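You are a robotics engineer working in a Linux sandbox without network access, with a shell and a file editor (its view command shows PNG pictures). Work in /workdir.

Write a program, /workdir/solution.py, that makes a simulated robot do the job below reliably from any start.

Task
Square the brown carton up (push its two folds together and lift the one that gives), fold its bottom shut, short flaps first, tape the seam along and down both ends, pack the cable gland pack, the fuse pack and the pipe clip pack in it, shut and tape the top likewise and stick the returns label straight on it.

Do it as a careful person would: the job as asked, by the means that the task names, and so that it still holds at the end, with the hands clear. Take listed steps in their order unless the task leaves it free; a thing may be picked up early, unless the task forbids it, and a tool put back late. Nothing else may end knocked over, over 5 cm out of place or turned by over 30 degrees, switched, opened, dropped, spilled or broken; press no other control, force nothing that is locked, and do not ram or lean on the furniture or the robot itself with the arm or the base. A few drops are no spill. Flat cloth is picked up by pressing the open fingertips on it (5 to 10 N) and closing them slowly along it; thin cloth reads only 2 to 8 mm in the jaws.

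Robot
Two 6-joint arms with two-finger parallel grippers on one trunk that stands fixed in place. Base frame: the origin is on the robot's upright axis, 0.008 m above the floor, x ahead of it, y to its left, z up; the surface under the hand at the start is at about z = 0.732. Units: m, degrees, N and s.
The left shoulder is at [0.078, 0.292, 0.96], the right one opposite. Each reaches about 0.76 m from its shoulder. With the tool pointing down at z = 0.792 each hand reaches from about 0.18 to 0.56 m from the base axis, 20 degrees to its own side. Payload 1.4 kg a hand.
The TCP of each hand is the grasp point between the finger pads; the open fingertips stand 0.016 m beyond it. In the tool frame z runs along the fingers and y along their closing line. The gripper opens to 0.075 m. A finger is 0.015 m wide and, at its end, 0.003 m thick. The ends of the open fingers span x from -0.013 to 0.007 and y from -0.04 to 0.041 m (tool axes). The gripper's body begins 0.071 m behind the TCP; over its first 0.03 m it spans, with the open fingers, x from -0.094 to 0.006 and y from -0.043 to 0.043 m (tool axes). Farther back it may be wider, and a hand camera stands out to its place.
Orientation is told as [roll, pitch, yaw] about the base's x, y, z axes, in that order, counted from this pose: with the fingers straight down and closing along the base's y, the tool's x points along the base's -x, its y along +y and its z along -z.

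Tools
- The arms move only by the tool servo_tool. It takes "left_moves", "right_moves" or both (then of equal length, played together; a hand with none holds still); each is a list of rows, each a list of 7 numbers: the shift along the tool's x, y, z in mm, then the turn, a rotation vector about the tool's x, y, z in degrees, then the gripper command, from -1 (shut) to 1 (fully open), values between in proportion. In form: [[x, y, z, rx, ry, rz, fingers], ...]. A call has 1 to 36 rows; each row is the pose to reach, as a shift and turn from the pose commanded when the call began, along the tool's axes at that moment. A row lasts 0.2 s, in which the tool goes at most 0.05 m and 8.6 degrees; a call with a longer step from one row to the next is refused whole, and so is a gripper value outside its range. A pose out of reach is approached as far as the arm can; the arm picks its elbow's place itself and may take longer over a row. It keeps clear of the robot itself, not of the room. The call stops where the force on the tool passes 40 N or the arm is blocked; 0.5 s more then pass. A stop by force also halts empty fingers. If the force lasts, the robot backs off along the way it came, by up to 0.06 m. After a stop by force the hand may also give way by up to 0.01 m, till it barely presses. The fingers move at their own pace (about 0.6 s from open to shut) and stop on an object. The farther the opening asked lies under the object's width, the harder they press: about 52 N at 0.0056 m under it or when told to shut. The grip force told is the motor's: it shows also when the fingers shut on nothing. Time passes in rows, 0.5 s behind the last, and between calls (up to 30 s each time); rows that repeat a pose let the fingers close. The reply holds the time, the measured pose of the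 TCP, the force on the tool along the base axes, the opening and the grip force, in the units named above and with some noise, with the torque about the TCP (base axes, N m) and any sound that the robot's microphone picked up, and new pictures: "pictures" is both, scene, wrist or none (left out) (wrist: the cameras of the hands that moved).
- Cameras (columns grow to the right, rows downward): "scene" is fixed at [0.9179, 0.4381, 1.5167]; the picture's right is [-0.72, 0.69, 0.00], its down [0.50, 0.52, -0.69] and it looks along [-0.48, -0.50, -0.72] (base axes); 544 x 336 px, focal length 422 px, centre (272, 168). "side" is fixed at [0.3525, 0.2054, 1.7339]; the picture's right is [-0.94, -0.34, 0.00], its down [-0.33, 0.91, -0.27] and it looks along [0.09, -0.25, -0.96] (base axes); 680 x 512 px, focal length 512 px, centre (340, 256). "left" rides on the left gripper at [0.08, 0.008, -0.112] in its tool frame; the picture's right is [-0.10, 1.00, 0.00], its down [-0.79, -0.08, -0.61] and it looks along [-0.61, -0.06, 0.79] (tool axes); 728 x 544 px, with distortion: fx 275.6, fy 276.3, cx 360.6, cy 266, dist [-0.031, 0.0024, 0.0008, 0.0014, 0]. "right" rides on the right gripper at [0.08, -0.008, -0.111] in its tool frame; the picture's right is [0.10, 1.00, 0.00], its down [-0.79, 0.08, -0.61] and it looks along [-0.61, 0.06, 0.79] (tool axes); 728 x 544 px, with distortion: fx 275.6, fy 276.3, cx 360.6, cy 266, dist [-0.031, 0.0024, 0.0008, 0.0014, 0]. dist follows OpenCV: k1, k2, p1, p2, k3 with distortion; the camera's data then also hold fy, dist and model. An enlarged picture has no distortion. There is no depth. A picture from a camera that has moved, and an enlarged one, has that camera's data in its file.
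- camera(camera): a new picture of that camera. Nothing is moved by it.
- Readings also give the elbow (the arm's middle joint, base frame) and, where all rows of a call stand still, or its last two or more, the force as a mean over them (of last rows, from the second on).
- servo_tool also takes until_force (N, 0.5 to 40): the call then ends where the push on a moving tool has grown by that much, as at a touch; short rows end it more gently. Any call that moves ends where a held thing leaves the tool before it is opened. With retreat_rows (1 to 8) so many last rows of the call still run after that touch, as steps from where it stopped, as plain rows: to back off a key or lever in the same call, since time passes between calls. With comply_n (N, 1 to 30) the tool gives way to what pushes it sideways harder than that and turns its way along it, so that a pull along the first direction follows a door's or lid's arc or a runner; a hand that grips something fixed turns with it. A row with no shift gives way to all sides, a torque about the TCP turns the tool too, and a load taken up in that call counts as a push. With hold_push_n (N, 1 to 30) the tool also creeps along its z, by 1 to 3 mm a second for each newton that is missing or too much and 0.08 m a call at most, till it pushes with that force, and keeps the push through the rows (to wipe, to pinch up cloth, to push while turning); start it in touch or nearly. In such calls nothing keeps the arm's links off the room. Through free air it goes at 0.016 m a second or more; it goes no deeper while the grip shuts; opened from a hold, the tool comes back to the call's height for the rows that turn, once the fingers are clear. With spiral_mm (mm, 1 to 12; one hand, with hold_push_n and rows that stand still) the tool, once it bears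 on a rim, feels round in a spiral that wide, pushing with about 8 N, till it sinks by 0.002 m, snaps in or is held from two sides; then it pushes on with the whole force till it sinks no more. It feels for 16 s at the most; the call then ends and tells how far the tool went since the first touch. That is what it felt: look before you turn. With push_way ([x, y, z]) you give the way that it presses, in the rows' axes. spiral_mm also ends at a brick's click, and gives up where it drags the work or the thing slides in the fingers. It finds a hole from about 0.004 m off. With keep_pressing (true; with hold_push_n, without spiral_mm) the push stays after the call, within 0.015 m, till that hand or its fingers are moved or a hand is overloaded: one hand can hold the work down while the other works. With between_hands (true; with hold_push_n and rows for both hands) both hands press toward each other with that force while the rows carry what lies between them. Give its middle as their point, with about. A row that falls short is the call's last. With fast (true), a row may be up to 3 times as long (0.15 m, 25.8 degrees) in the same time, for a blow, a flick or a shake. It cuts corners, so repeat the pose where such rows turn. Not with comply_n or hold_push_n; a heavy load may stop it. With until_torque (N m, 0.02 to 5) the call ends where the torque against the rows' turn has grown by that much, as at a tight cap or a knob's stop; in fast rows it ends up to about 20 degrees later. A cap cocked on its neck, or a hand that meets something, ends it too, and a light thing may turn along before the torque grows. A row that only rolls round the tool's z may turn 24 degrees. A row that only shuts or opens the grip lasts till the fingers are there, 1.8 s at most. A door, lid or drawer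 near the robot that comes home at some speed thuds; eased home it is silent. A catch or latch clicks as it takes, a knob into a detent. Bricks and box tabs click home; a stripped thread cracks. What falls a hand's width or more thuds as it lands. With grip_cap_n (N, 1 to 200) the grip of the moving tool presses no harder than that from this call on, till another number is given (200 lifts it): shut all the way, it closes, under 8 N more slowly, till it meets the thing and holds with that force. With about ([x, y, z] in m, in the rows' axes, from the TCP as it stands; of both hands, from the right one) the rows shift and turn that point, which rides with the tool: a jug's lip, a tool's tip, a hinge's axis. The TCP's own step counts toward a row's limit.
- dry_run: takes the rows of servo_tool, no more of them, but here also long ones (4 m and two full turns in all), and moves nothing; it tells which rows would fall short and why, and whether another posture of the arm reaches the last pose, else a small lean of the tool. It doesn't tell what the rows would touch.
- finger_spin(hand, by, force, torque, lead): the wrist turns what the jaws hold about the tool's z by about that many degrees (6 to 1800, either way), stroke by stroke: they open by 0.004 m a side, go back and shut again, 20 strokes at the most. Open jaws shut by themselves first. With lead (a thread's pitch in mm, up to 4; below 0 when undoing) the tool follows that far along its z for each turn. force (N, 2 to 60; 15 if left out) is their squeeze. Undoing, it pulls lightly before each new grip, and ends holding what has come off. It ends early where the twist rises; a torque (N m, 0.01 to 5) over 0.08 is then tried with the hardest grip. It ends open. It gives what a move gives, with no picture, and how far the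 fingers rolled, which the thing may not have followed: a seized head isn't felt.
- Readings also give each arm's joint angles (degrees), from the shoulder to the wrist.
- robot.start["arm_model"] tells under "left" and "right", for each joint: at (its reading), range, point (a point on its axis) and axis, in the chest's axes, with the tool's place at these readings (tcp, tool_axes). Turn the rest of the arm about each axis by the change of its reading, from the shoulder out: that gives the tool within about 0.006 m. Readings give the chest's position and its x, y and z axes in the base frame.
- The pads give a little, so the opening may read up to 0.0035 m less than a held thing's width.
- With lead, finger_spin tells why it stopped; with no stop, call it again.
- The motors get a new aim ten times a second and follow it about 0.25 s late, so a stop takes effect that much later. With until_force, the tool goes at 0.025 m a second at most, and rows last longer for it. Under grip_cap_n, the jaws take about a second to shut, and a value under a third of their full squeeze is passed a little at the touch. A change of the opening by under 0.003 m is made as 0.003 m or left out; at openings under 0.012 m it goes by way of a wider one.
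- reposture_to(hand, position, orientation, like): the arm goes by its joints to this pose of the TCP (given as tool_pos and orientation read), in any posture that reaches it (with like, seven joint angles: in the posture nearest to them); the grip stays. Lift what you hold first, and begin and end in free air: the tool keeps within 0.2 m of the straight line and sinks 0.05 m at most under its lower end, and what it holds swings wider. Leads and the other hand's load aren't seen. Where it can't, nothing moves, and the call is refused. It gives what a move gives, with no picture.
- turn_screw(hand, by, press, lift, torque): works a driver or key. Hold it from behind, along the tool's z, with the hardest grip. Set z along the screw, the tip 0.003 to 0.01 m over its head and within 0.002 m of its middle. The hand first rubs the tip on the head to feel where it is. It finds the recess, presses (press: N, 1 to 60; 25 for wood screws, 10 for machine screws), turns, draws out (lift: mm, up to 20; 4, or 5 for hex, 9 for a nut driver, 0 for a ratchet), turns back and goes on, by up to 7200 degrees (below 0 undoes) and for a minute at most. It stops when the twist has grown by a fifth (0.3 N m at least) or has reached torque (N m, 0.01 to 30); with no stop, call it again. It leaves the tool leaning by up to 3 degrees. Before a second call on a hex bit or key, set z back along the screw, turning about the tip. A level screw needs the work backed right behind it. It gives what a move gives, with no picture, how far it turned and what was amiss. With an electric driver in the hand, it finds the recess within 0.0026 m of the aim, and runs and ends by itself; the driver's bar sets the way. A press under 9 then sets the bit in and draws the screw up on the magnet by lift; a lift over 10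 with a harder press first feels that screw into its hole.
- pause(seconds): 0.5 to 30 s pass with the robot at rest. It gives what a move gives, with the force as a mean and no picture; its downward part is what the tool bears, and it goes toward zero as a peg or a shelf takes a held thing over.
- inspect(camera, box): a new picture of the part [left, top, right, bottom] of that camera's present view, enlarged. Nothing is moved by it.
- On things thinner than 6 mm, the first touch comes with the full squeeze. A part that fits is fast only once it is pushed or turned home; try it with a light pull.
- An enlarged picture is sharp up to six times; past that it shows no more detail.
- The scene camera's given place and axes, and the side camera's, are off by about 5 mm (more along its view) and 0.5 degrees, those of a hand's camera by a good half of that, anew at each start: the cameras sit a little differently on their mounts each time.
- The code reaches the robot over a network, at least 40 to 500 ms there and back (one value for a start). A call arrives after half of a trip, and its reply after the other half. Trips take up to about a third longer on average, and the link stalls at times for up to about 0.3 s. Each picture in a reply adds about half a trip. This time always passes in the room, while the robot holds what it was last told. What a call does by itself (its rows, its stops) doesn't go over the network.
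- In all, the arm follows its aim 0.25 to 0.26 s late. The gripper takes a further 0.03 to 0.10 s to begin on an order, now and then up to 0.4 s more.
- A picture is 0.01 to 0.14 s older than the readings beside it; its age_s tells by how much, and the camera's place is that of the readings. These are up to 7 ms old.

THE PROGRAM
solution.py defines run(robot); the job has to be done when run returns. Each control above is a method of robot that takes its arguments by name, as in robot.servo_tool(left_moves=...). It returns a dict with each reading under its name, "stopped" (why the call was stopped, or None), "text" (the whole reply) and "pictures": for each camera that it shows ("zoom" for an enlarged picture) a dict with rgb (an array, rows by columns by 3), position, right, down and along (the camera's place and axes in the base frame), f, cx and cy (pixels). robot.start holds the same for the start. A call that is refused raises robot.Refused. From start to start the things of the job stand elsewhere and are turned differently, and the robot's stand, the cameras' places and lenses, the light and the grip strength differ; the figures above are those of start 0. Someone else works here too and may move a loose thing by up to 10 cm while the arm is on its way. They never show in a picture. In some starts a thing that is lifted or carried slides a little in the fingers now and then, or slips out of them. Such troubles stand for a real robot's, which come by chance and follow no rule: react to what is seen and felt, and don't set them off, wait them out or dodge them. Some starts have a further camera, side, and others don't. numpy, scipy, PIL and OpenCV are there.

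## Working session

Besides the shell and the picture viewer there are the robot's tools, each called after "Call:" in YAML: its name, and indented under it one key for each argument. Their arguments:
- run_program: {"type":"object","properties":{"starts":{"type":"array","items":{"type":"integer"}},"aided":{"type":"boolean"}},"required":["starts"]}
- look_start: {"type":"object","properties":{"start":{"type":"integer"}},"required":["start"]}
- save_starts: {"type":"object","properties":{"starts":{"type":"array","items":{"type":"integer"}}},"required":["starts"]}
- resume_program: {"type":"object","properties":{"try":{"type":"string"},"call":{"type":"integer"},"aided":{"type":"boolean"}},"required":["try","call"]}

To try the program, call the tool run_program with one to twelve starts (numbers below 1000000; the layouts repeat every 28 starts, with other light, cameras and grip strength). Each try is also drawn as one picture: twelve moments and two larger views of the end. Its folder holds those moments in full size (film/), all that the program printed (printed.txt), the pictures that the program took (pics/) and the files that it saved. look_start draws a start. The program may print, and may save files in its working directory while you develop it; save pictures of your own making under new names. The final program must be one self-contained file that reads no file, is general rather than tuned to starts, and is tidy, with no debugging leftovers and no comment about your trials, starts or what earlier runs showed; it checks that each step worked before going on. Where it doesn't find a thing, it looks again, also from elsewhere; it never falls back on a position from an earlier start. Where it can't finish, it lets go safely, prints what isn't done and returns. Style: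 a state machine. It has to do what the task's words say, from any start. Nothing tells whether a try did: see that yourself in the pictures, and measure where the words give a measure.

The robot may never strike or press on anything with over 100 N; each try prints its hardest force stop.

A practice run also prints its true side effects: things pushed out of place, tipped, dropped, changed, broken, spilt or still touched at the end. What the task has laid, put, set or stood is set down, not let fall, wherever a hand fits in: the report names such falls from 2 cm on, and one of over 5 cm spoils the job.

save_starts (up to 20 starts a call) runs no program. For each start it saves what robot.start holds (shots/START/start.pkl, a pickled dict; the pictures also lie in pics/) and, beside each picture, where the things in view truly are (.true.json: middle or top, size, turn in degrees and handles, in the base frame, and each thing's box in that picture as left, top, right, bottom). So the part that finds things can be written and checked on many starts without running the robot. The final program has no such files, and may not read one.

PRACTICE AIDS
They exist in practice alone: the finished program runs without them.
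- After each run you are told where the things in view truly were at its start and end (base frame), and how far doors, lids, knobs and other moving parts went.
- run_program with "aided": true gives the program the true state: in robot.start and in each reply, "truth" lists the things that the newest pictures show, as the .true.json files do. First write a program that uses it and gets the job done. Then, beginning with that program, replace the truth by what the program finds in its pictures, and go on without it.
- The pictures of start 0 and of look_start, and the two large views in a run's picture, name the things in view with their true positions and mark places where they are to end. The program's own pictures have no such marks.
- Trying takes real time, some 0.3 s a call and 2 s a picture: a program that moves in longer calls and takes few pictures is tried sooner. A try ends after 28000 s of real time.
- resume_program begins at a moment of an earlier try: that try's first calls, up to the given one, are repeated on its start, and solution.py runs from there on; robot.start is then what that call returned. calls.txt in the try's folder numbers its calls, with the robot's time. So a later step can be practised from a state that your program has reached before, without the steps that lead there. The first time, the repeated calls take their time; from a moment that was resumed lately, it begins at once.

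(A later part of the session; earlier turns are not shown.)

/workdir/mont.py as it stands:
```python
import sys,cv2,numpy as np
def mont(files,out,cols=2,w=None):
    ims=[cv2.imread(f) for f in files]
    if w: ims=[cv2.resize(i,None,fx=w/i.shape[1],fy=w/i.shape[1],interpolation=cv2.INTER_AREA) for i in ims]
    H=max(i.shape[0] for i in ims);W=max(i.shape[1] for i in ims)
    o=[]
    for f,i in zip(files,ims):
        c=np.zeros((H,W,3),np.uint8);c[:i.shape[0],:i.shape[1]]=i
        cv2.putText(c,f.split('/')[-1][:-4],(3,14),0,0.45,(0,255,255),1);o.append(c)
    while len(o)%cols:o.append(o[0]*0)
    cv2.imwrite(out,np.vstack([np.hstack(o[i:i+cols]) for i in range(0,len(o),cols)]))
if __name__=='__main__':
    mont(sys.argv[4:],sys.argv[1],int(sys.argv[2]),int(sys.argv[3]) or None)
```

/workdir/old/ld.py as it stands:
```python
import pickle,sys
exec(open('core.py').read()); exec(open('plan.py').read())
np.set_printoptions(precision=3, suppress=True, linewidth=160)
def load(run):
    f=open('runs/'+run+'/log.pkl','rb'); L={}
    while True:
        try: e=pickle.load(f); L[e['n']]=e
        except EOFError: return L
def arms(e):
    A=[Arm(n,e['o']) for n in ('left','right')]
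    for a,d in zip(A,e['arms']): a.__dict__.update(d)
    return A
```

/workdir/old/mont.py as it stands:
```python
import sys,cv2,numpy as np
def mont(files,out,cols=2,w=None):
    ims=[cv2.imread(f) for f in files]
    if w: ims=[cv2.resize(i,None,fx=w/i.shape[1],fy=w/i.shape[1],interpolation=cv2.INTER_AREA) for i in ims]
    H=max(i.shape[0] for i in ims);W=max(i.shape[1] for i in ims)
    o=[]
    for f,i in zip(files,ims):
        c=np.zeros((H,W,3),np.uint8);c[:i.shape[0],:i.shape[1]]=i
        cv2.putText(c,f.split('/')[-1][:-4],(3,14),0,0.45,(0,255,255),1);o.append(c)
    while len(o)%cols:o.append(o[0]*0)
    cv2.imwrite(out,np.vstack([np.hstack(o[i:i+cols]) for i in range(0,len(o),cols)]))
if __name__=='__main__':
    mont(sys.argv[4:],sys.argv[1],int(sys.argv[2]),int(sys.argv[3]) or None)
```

View /workdir/v/m.png

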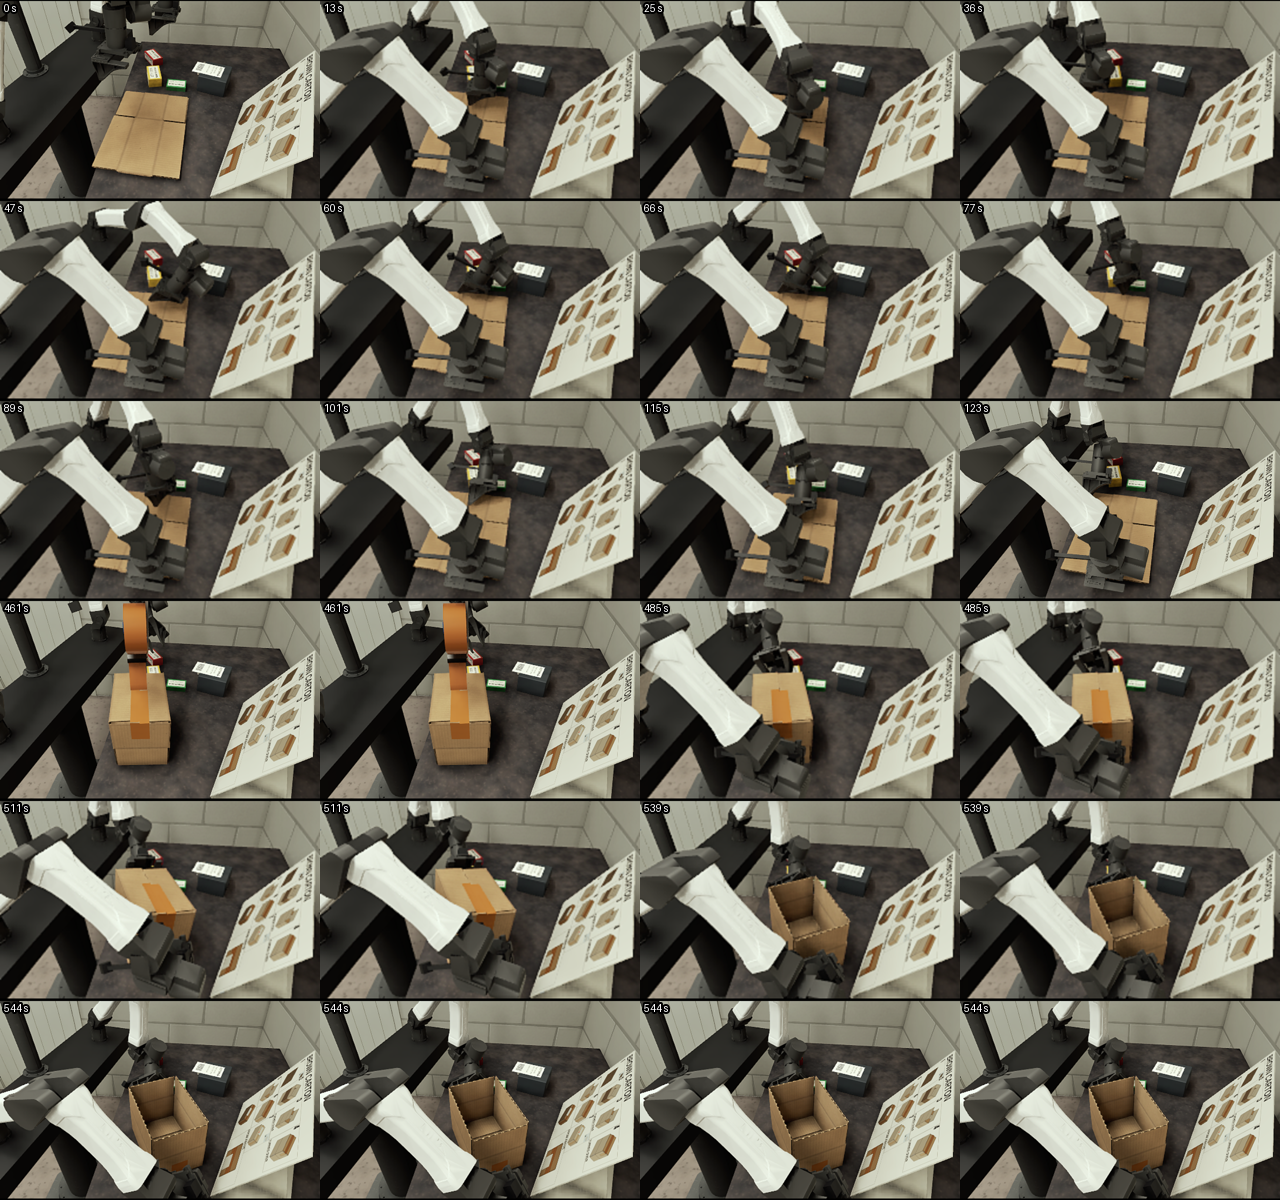

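```bash
cd /workdir && cat old/e14.py old/e15.py; cat dry.py; ls runs/06[0-2]_start22/pics | head -60 | tr '\n' ' '
```

```text
def label_grip(tilt, side, slant=0, depth=0.013):
    R = rot(Z, slant) @ aim([0, cos(tilt), -sin(tilt)], x=[side, 0, 0])
    return pose(np.array([0, -0.057 + depth, 0]) - R @ (TIP + [0.003, 0, 0]), R)
def lab(b, tag):
    t = b.fresh.get('returns label'); print(b.robot.n, tag, t and (fmt(t['centre'], 1000), fmt(t['size'], 1000), t['yaw'], t['tilt'], fmt(t['foot_top_z'], 1000)), 'gap %.1f' % (b.left.gap * 1000))
def run(robot):
    b = Dev(robot); L, R = b.arms; z = b.mem['z']
    B = pose([0.392, -0.0945, z + 0.1265], rot(Z, -70)); b.mem['B'] = B
    t = b.truth['returns label']; F = pose(t['centre'], rot(Z, t['yaw']))
    b.truth.pop('returns label')
    O = clutter(b, False) + carton_blocks(B, (90,) * 4)
    ways = [(t, s, a) for t in (15, 20, 25, 30, 35, 40, 45) for s in (1, -1) for a in (0,)]
    P = Options(L, [[F @ pose(d) @ label_grip(*w) for d in ((0, -0.035, 0.0), (0, 0, 0))] for w in ways], [O, O], 0.02, np.array([w[0] / 30 for w in ways])).best()
    print(P.cost, P.poses[0][:3, :3], leeway(1, P.poses))
    b.zoom('scene', F[:3, 3], 0.1)
    b.travel(L, P.poses[0], O, 0.02); b.settle(L); b.cam('left')
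    b.go(L, P.poses[1], speed=0.04); b.settle(L); b.zoom('scene', F[:3, 3], 0.1); lab(b, 'in')
    b.grip(L, 0, 20); lab(b, 'grip'); b.zoom('scene', F[:3, 3], 0.1); b.cam('left')
    for d in ((0, -0.005, 0.015), (0, -0.01, 0.04), (0, -0.02, 0.08), (0, -0.03, 0.14)):
        b.go(L, shifted(P.poses[1], F[:3, :3] @ d), speed=0.04); b.rep('', L); lab(b, d); b.zoom('scene', F[:3, 3] + d[2] / 2 * Z, 0.13)
    b.cam('left'); b.mem['LG'] = inv(F) @ P.poses[1]; b.save()
def label_grip(tilt, side, slant=0, depth=0.013):
    R = rot(Z, slant) @ aim([0, cos(tilt), -sin(tilt)], x=[side, 0, 0])
    return pose(np.array([0, -0.057 + depth, 0]) - R @ (TIP + [0.003, 0, 0]), R)
def lab(b, tag):
    t = b.fresh.get('returns label'); print(b.robot.n, tag, t and (fmt(t['centre'], 1000), fmt(t['size'], 1000), t['yaw'], t['tilt'], fmt(t['foot_top_z'], 1000)), 'gap %.1f' % (b.left.gap * 1000))
def run(robot):
    b = Dev(robot); L, R = b.arms; B = b.mem['B']; P = L.goal; Q = R.goal; bx = B[:3, 0]
    b.go(R, Way(Q, -13 * Z)); b.grip(L, 0.012)
    for d in (0.005, 0.01, 0.015, 0.02, 0.03, 0.05):
        b.go(L, shifted(P, -d * bx), speed=0.03); b.rep('', L); lab(b, d)
    b.go(L, shifted(P, -0.1 * bx + 0.05 * Z))
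    b.go(R, [Q, shifted(Q, 0.025 * Z)], speed=0.04); lab(b, 'up'); Q = shifted(Q, -0.043 * bx)
    b.go(R, [shifted(Q, 0.025 * Z), Q, Way(Q, -7 * Z), Q, shifted(Q, 0.025 * Z)], speed=0.04); b.go(R, shifted(Q, [-0.1, -0.1, 0.1])); lab(b, 'done'); b.angles()
    b.zoom('scene', app(B, [0, 0.03, 0.05]), 0.1); b.zoom('scene', [0.72, -0.2, 0.8], 0.13)
"""dry.py RUN state [as] | dry.py L[,L..]|all [dz] : run the job with perfect arms and eyes"""
import os; os.environ['OMP_NUM_THREADS']='1'
exec(open('ld.py').read())
OUT=[]
def play(s,rows,options):
    for a in rows[0]:
        a.T=a.told=a.goal; a.command=rows[-1][a][0]; a.q=ik(a.sign,a.T)[0]
        a.gap=max(a.order,getattr(a,'width',0))
        if a.order>0.011: a.width=0; a.gap=a.order
        l=leeway(a.sign,np.array([r[a][0] for r in rows])).min()
        if l<0.01: OUT.append('reach(%s %s %.0f)'%([f for f in traceback.extract_stack() if f.name not in ('play','move','go')][-1].name,a.name[0],l))
    s.heard='rip snap'; return True
Body.play=play; Body.wait=lambda s,t:None
def grip(s,arm,gap,cap=200):
    f=sys._getframe(1).f_locals; arm.order=gap
    arm.width=(f['load'].width if 'load' in f else 0.004) if gap==0 else 0; arm.gap=max(gap,arm.width); return arm.gap
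Body.grip=grip
Eyes.view=lambda *a,**k:None; Eyes.close_ups=lambda *a:[]; Looking.glances=lambda *a:[]
Carton.find=Thing.find=lambda *a,**k:True; Thing.find_hold=lambda s,*a:s.held
if os.path.exists('drystub.py'): exec(open('drystub.py').read())
def go(job,name,until=()):
    OUT.clear(); st=getattr(job,name); t=time.time()
    try:
        while st and st.__name__ not in until: name=st.__name__; st=st()
        r='ok'
    except Setback as e: r='SETBACK %s %s'%(e,[f.name for f in traceback.extract_tb(e.__traceback__)][1:])
    return '%s %s %.0fs %s'%(name,r,time.time()-t,' '.join(dict.fromkeys(OUT)))
def fresh(L,dz=0):
    class R: start=pickle.load(open(glob.glob('shots/*/start.pkl')[0],'rb'))
    job=Job(R); job.room=room=upgrade(loads(open('lay.pkl','rb').read())[L]); dz=0.737+dz-room.z; room.z+=dz
    for t in [room.flat,room.gun,room.label,room.leaflet]+room.packs: t.T=shifted(t.T,dz*Z)
    for a in job.body.arms: a.goal=a.T=a.told=a.command=fk(a.sign,REST)[0]; a.q=REST
    return job
def one(a):
    try: return '%d %s'%(a[0],go(fresh(*a),'arrange'))
    except Exception: return '%d %s'%(a[0],traceback.format_exc()[-700:])
if __name__=='__main__' and len(sys.argv)>1:
    A=sys.argv[1:]
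    if '_' in A[0]:
        job=state(A[0],A[1].split('#')[0],int((A[1]+'#0').split('#')[1]))['job']; upgrade(job.room)
        for a in job.body.arms: a.width=a.gap*(a.order==0)
        print(go(job,A[-1].split('#')[0]))
    else:
        import multiprocessing as mp
        with mp.Pool() as p: print('\n'.join(p.map(one,[(L,float((A+[0])[1])) for L in (range(28) if A[0]=='all' else map(int,A[0].split(',')))],1)))
runs/060_start22/pics: 223_scene.json 223_scene.png 224_zoom.json 224_zoom.png 229_left.json 229_left.png 232_zoom.json 232_zoom.png 234_zoom.json 234_zoom.png 235_left.json 235_left.png 237_zoom.json 237_zoom.png 239_zoom.json 239_zoom.png 242_zoom.json 242_zoom.png 244_zoom.json 244_zoom.png 245_left.json 245_left.png  runs/061_start22/pics: 246_left.json 246_left.png 249_scene.json 249_scene.png 250_zoom.json 250_zoom.png 252_zoom.json 252_zoom.png 255_zoom.json 255_zoom.png 258_zoom.json 258_zoom.png 261_zoom.json 261_zoom.png 263_zoom.json 263_zoom.png 265_zoom.json 265_zoom.png 267_zoom.json 267_zoom.png 271_zoom.json 271_zoom.png  runs/062_start22/pics: 273_scene.json 273_scene.png 274_zoom.json 274_zoom.png 275_zoom.json 275_zoom.png 
```

```bash
cd /workdir && cat see.py
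```

```text
# ---------------------------------------------------------------- pictures

SHELF = np.array([(x, y, 0.87, 0.03) for x in (0.0, 0.04, 0.08) for y in np.linspace(-0.38, 0.38, 22)])
TABLE_COLOUR, CARD_COLOUR = np.array([63.0, 60, 55]), np.array([185.0, 150, 108])


def grid(low, high, step, z):
    x, y = np.meshgrid(*(np.arange(a, b + step / 2, step) for a, b in zip(low[:2], high[:2])))
    return np.stack([x, y, np.full(x.shape, z)], -1)


def ramp(value, low, high):
    return np.clip((value - low) / (high - low), 0, 1)


def sample(image, px, outside=0):
    px = np.asarray(px, np.float32)
    return cv2.remap(image, px[..., 0], px[..., 1], cv2.INTER_LINEAR, borderValue=outside)


class View:
    """A picture without distortion and colour cast, the pose of its camera, and which parts are hidden."""

    def __init__(self, picture, gains=(1, 1, 1), tint=0):
        self.f = np.array([picture['f'], picture.get('fy', picture['f'])])
        self.centre = np.array([picture['cx'], picture['cy']]) - 0.5
        self.T = pose(picture['position'], aim(picture['along'], x=picture['right']))
        rgb = np.asarray(picture['rgb'], np.float32)
        if picture.get('dist') is not None:
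            K = np.eye(3)
            K[:2] = np.column_stack([np.diag(self.f), self.centre])
            rgb = cv2.undistort(rgb + 1, K, np.array(picture['dist'], float)) - 1
        self.hidden = cv2.dilate(np.uint8(rgb.max(-1) < 0), np.ones((5, 5)))
        self.gains, self.tint = np.float32(gains), tint
        self.rgb = cv2.GaussianBlur(rgb.clip(0), (0, 0), 0.7) * self.gains
        self.colours = {}

    def balance(self, card=None):
        """Evens out brightness and colour cast, by the table or better by a patch of the carton. Returns
        the gains that do it and how brown the table looks then."""
        table = self.rgb[self.mask([cuboid((0.5, 1.0, 0), (0.55, 0, 0.74))]) > self.hidden]
        patch = self.rgb[self.mask([] if card is None else [card]) > self.hidden]
        if len(table) > 500:
            table = table[table.sum(1).argsort()[len(table) // 6:len(table) // 2]].mean(0)
            gains = CARD_COLOUR / np.median(patch, 0) if len(patch) > 100 else np.sqrt(TABLE_COLOUR / table)
            gains = np.float32(gains * TABLE_COLOUR.sum() / (gains @ table))
            self.gains, self.tint = self.gains * gains, max(0, (gains * table) @ [1, 0, -1])
            self.rgb, self.colours = self.rgb * gains, {}
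        return self.gains, self.tint

    def hide(self, balls):
        p = app(inv(self.T), balls[:, :3])
        sizes = self.f[0] * balls[:, 3] * np.linalg.norm(p, axis=1) ** 0.5 / p[:, 2].clip(0.01) ** 1.5
        for px, size, depth, radius in zip(self.project(balls[:, :3]), sizes, p[:, 2], balls[:, 3]):
            if depth > 1.5 * radius:
                cv2.circle(self.hidden, (int(px[0]), int(px[1])), int(size) + 1, 1, -1)

    def colour(self, name):
        """How much each pixel is of a colour, from 0 to 1. The white label of a pack counts with its colour."""
        if name not in self.colours:
            r, g, b = np.moveaxis(np.log(self.rgb + 6), -1, 0)
            warm, dull = r - g, g - b
            strong = ramp(np.ptp(self.rgb, axis=-1), 12, 24)
            red = ramp(warm, 0.35, 0.6) * ramp(warm - dull, 0.1, 0.3)
            yellow = ramp(dull - 2 * warm.clip(0), 0.12, 0.3) * ramp(dull, 0.25, 0.4) * ramp(warm, -0.2, -0.1)
            like = {'red': lambda: strong * red,
                    'yellow': lambda: strong * yellow,
                    'green': lambda: strong * ramp(-warm, 0.15, 0.35) * ramp(dull, 0, 0.12),
                    'blue': lambda: strong * ramp(b - r, 0.3, 0.55) * ramp(-dull, 0.05, 0.15),
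                    'brown': lambda: (ramp(self.rgb[..., 0] - self.rgb[..., 2] - self.tint, 6, 20) * (1 - red) * (1 - yellow)
                                      * ramp(r - b, 0.26, 0.4) * ramp(warm, 0.02, 0.1)),
                    'orange': lambda: strong * ramp(r - b, 0.2, 1.4),
                    'white': lambda: ramp(self.rgb.min(-1), 120, 180) * (1 - ramp(np.abs(r - b), 0.15, 0.3)),
                    'light': lambda: g / 6}[name]().astype(np.float32)
            if name in ('red', 'yellow', 'green'):
                patches = cv2.morphologyEx(np.uint8(like > 0.5), cv2.MORPH_CLOSE, np.ones((5, 5)))
                filled = np.zeros_like(like)
                for patch in cv2.findContours(patches, cv2.RETR_EXTERNAL, cv2.CHAIN_APPROX_SIMPLE)[0]:
                    cv2.fillConvexPoly(filled, cv2.convexHull(patch), 1)
                like = np.maximum(like, filled * ramp(self.rgb.min(-1), 70, 100))
            self.colours[name] = like
        return self.colours[name]

    def read(self, colour, points):
        """How much of a colour shows at rows of points, and which of them are in sight."""
        px = self.project(points)
        seen = sample(self.hidden, px, 1) == 0
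        return sample(self.colour(colour), px) * seen, seen

    def project(self, points):
        p = app(inv(self.T), points)
        return (p[..., :2] / np.maximum(p[..., 2:], 0.002) * self.f + self.centre).clip(-20000, 20000)

    def rays(self, px):
        """The directions, in the camera's axes, in which it sees pixels."""
        xy = (px - self.centre) / self.f
        return np.concatenate([xy, np.ones_like(xy[..., :1])], -1)

    def mask(self, pieces):
        """Where convex pieces lie in the picture."""
        mask = np.zeros(self.hidden.shape, np.uint8)
        for piece in pieces:
            cv2.fillConvexPoly(mask, cv2.convexHull(self.project(piece).round().astype(np.int32)), 1)
        return mask

    def outline(self, pieces, step):
        """Points on the outline of convex pieces, their outward normals in the picture, and the corners
        they lie between."""
        corners = np.concatenate(pieces)
        px = self.project(corners)
        ahead = app(inv(self.T), corners)[:, 2] > 0.02
        first, found, hulls = 0, [], []
        for piece in pieces:
            hull = first + cv2.convexHull(px[first:first + len(piece)].astype(np.float32), returnPoints=False)[:, 0]
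            first += len(piece)
            hulls.append(px[hull])
            for i, j in zip(hull, np.roll(hull, -1)):
                count = round(np.linalg.norm(corners[i] - corners[j]) / step - 0.2) * int(ahead[i] and ahead[j])
                found += [(i, j, (k + 0.5) / count) for k in range(count)]
        i, j, t = np.reshape(found, (-1, 3)).T
        i, j, t = i.astype(int), j.astype(int), t[:, None]

        def outward(a, b):
            return (b - a)[:, ::-1] * [1, -1] / (np.linalg.norm(b - a, axis=1, keepdims=True) + 1e-9)

        points, normals = corners[i] * (1 - t) + corners[j] * t, outward(px[i], px[j])
        beside = self.project(points) + np.multiply.outer([0.4, 3], normals)
        free = np.ones(len(points), bool)
        for hull in hulls:
            sides = outward(hull, np.roll(hull, -1, 0))
            free &= ((beside @ sides.T - dot(hull, sides)).max(-1) > 0).all(0)
        return points[free], normals[free], np.column_stack([i, j])[free]

    def edges(self, pieces, colour, reach):
        """Looks across the outline for where the thing's colour ends. Returns the rays to these places,
        the corners they belong between, and how many places could be looked at."""
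        points, normals, ends = self.outline(pieces, 0.006)
        if not len(points):
            return np.zeros((0, 3)), ends, 0
        px = self.project(points)
        half = int(reach * self.f[0] / np.linalg.norm(points.mean(0) - self.T[:3, 3])) + 6
        lines = px[:, None] + np.arange(-half, half + 1)[:, None] * normals[:, None]
        hidden = sample(self.hidden, lines, 1) > 0
        seen = ~hidden[:, half - 3:half + 4].any(1)
        drop = cv2.filter2D(sample(self.colour(colour), lines), -1, np.array([[1, 1, 1, 0, -1, -1, -1]]) / 3)
        drop[cv2.dilate(np.uint8(hidden), np.ones((1, 7))) > 0] = 0
        best = 4 + (drop - 0.2 * np.abs(np.linspace(-1, 1, 2 * half + 1)))[:, 4:-4].argmax(1)
        rows = np.arange(len(px))
        near = best[:, None] + np.arange(-2, 3)
        change = np.abs(np.gradient(sample(self.rgb, lines), axis=1)).sum(-1)[rows[:, None], near] ** 4 + 1e-9
        offset = (change * near).sum(1) / change.sum(1) - half
        good = seen & (drop[rows, best] > 0.3)
        return self.rays(px + offset[:, None] * normals)[good], ends[good], seen.sum()


def misses(camera, corners, rays, ends):
    """How far rays from a camera pass by the edges between corners."""
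    a, b = np.moveaxis(app(inv(camera), corners)[ends], 1, 0)
    normal = cross(a, b)
    return (dot(normal, rays) / np.linalg.norm(normal, axis=1) / np.linalg.norm(rays, axis=1)
            * np.linalg.norm(a + b, axis=1) / 2)


def fit(views, shape, colour, guess, spread, reaches=(0.016, 0.008, 0.004)):
    """Adjusts the numbers that a shape depends on until its outline lies on what the views show.
    Returns them with the share of the outline that agrees."""
    x = guess = np.array(guess, float)
    for reach in reaches:
        pieces = shape(x)
        found = [view.edges(pieces, colour, reach) for view in views]

        def off(x):
            corners = np.concatenate(shape(x))
            return np.concatenate([misses(view.T, corners, *seen[:2]) for view, seen in zip(views, found)])

        x = least_squares(lambda x: np.r_[np.arcsinh(off(x) * 6 / reach), (x - guess) / spread], x,
                          x_scale=spread, max_nfev=8).x
    return x, (np.abs(off(x)) < 0.65 * reach).sum() / max(30, sum(seen[2] for seen in found))


def place(x, z):
    return pose((x[0], x[1], z), rot(Z, x[2]))


def search(views, pieces, colour, middle, radius, step, yaws):
    """Tries places round a middle. Returns how well the best of them suits the views, and its x, y and yaw."""
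    spots = grid(middle - radius, middle + radius, step, middle[2]).reshape(-1, 1, 3)
    best = (-1, 0, 0, 0)
    for yaw in yaws:
        total, count = np.zeros(len(spots)), np.zeros(len(spots))
        placed = [app(pose(middle, rot(Z, yaw)), piece) for piece in pieces]
        for view in views:
            points, normals, _ = view.outline(placed, 1.2 * step)
            if len(points):
                across = 0.75 * step * normals @ view.T[:3, :2].T
                (inner, a), (outer, b) = (view.read(colour, points + d + spots - middle) for d in (-across, across))
                total += ((inner - outer) * (a & b)).sum(1)
                count += (a & b).sum(1)
        score = total / np.maximum(count, 0.6 * count.max() + 5)
        best = max(best, (score.max(), *spots[score.argmax(), 0, :2], yaw))
    return best[0], np.array(best[1:])


def patches(views, colour, low, high, z, size, count=3):
    """The places at a height where most views show a patch of a colour and size."""
    spots = grid(np.subtract(low, size), np.add(high, size), 0.01, z)
    amount, seen = np.sum([view.read(colour, spots) for view in views], 0)
    share = amount / np.maximum(seen, 1 + len(views) / 6)
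    share = cv2.GaussianBlur(share, (0, 0), 25 * size) - cv2.GaussianBlur(share, (0, 0), 70 * size)
    share[((spots[..., :2] < low) | (spots[..., :2] > high)).any(-1)] = -1
    found, top = [], share.max()
    while len(found) < count and share.max() > max(0.01, 0.5 * top):
        found.append(spots.reshape(-1, 3)[share.argmax()])
        share[np.linalg.norm(spots - found[-1], axis=-1) < 0.8 * size] = -1
    return found


class Eyes:
    """The cameras, with what is known about their colour cast and how they sit on their mounts."""

    def __init__(self, body):
        self.body = body
        pictures = body.robot.start['pictures']
        self.fixed = {name: dict(pictures[name], rgb=np.shape(pictures[name]['rgb']))
                      for name in ('scene', 'side') if name in pictures}
        self.tones = {name: () for name in pictures}
        self.mounts = {name: pose() for name in pictures}

    def view(self, camera, box=None):
        if box is None:
            picture = self.body.take(self.body.robot.camera(camera=camera))['pictures'][camera]
        else:
            picture = self.body.take(self.body.robot.inspect(camera=camera, box=box))['pictures']['zoom']
        view = View(picture, *self.tones[camera])
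        for arm in self.body.arms:
            if arm.name == camera:
                view.T = arm.T @ inv(arm.told) @ view.T
        view.T = view.T @ self.mounts[camera]
        for arm in self.body.arms:
            view.hide(arm.balls(arm.q))
        view.hide(SHELF)
        return view

    def close_up(self, camera, point, radius):
        """An enlarged view of a place from a fixed camera, or None if it lies outside its picture."""
        data = self.fixed[camera]
        way = np.subtract(point, data['position'])
        scale = data['f'] / (way @ data['along'])
        middle = np.array([data['cx'] + scale * (way @ data['right']), data['cy'] + scale * (way @ data['down'])])
        low, high = (np.clip(middle + s * scale * radius, 0, data['rgb'][1::-1]).astype(int) for s in (-1, 1))
        return self.view(camera, [*low.tolist(), *high.tolist()]) if (high - low > scale * radius).all() else None

    def close_ups(self, point, radius):
        return [view for view in (self.close_up(camera, point, radius) for camera in self.fixed) if view]
```

```bash
cd /workdir && sed -n '/^def label_grip/,$p' runs/061_start22/solution.py | tail -n +6 | cut -c1-220; python3 mont.py v/m.png 4 400 runs/060_start22/pics/{229_left,234_zoom,244_zoom,245_left}.png runs/061_start22/pics/{250,258,265}_zoom.png runs/062_start22/pics/275_zoom.png
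```

```text
def run(robot):
    b = Dev(robot); L, R = b.arms; B = b.mem['B']; LG = b.mem['LG']; b.truth.pop('returns label')
    F = B @ pose([0, 0.03, 0.0525], rot(Z, -90)); O = clutter(b) + carton_blocks(B, (90,) * 4)
    path = [F @ pose([0, 0.1 * (1 - cos(a)), 0.1 * sin(a) + u]) @ LG for a, u in ((45, 0.03), (45, 0), (35, 0), (25, 0), (15, 0), (7, 0))]
    print(leeway(1, np.array(path)))
    A, off = leaning(-Z, 50)
    Q = Options(R, at([app(F, [0, y, u]) for y in (0.038, 0.005, -0.038) for u in (0.025, 0)], A), [O] * 6, 0, off).best(L.balls(ik(1, shifted(path[-1], -0.03 * B[:3, 0]))[0])).poses
    def see(tag): lab(b, tag); b.zoom('scene', F[:3, 3], 0.1)
    b.travel(L, path[0], O + [Block(B, (0.26, 0.2, 0.24))]); b.settle(L)
    b.go(L, path[1:4], speed=0.04); see('half'); b.go(L, path[4:], speed=0.04); see('laid')
    b.travel(R, Q[0], O, 0)
    for k in (0, 2):
        b.go(R, [Q[k], Q[k + 1], Way(Q[k + 1], -7 * Z)], speed=0.04, rest=3); see('pressed'); b.go(R, [Q[k + 1], Q[k]])
    b.grip(L, 0.012); see('open')
    for d in (0.01, 0.025, 0.05):
        b.go(L, shifted(path[-1], -d * B[:3, 0]), speed=0.03); b.rep('', L); see(d)
    b.go(R, [Q[4], Q[5], Way(Q[5], -7 * Z), Q[5], Q[4]], speed=0.04); b.go(R, shifted(Q[4], [-0.1, 0, 0.05])); see('done'); b.angles()
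```

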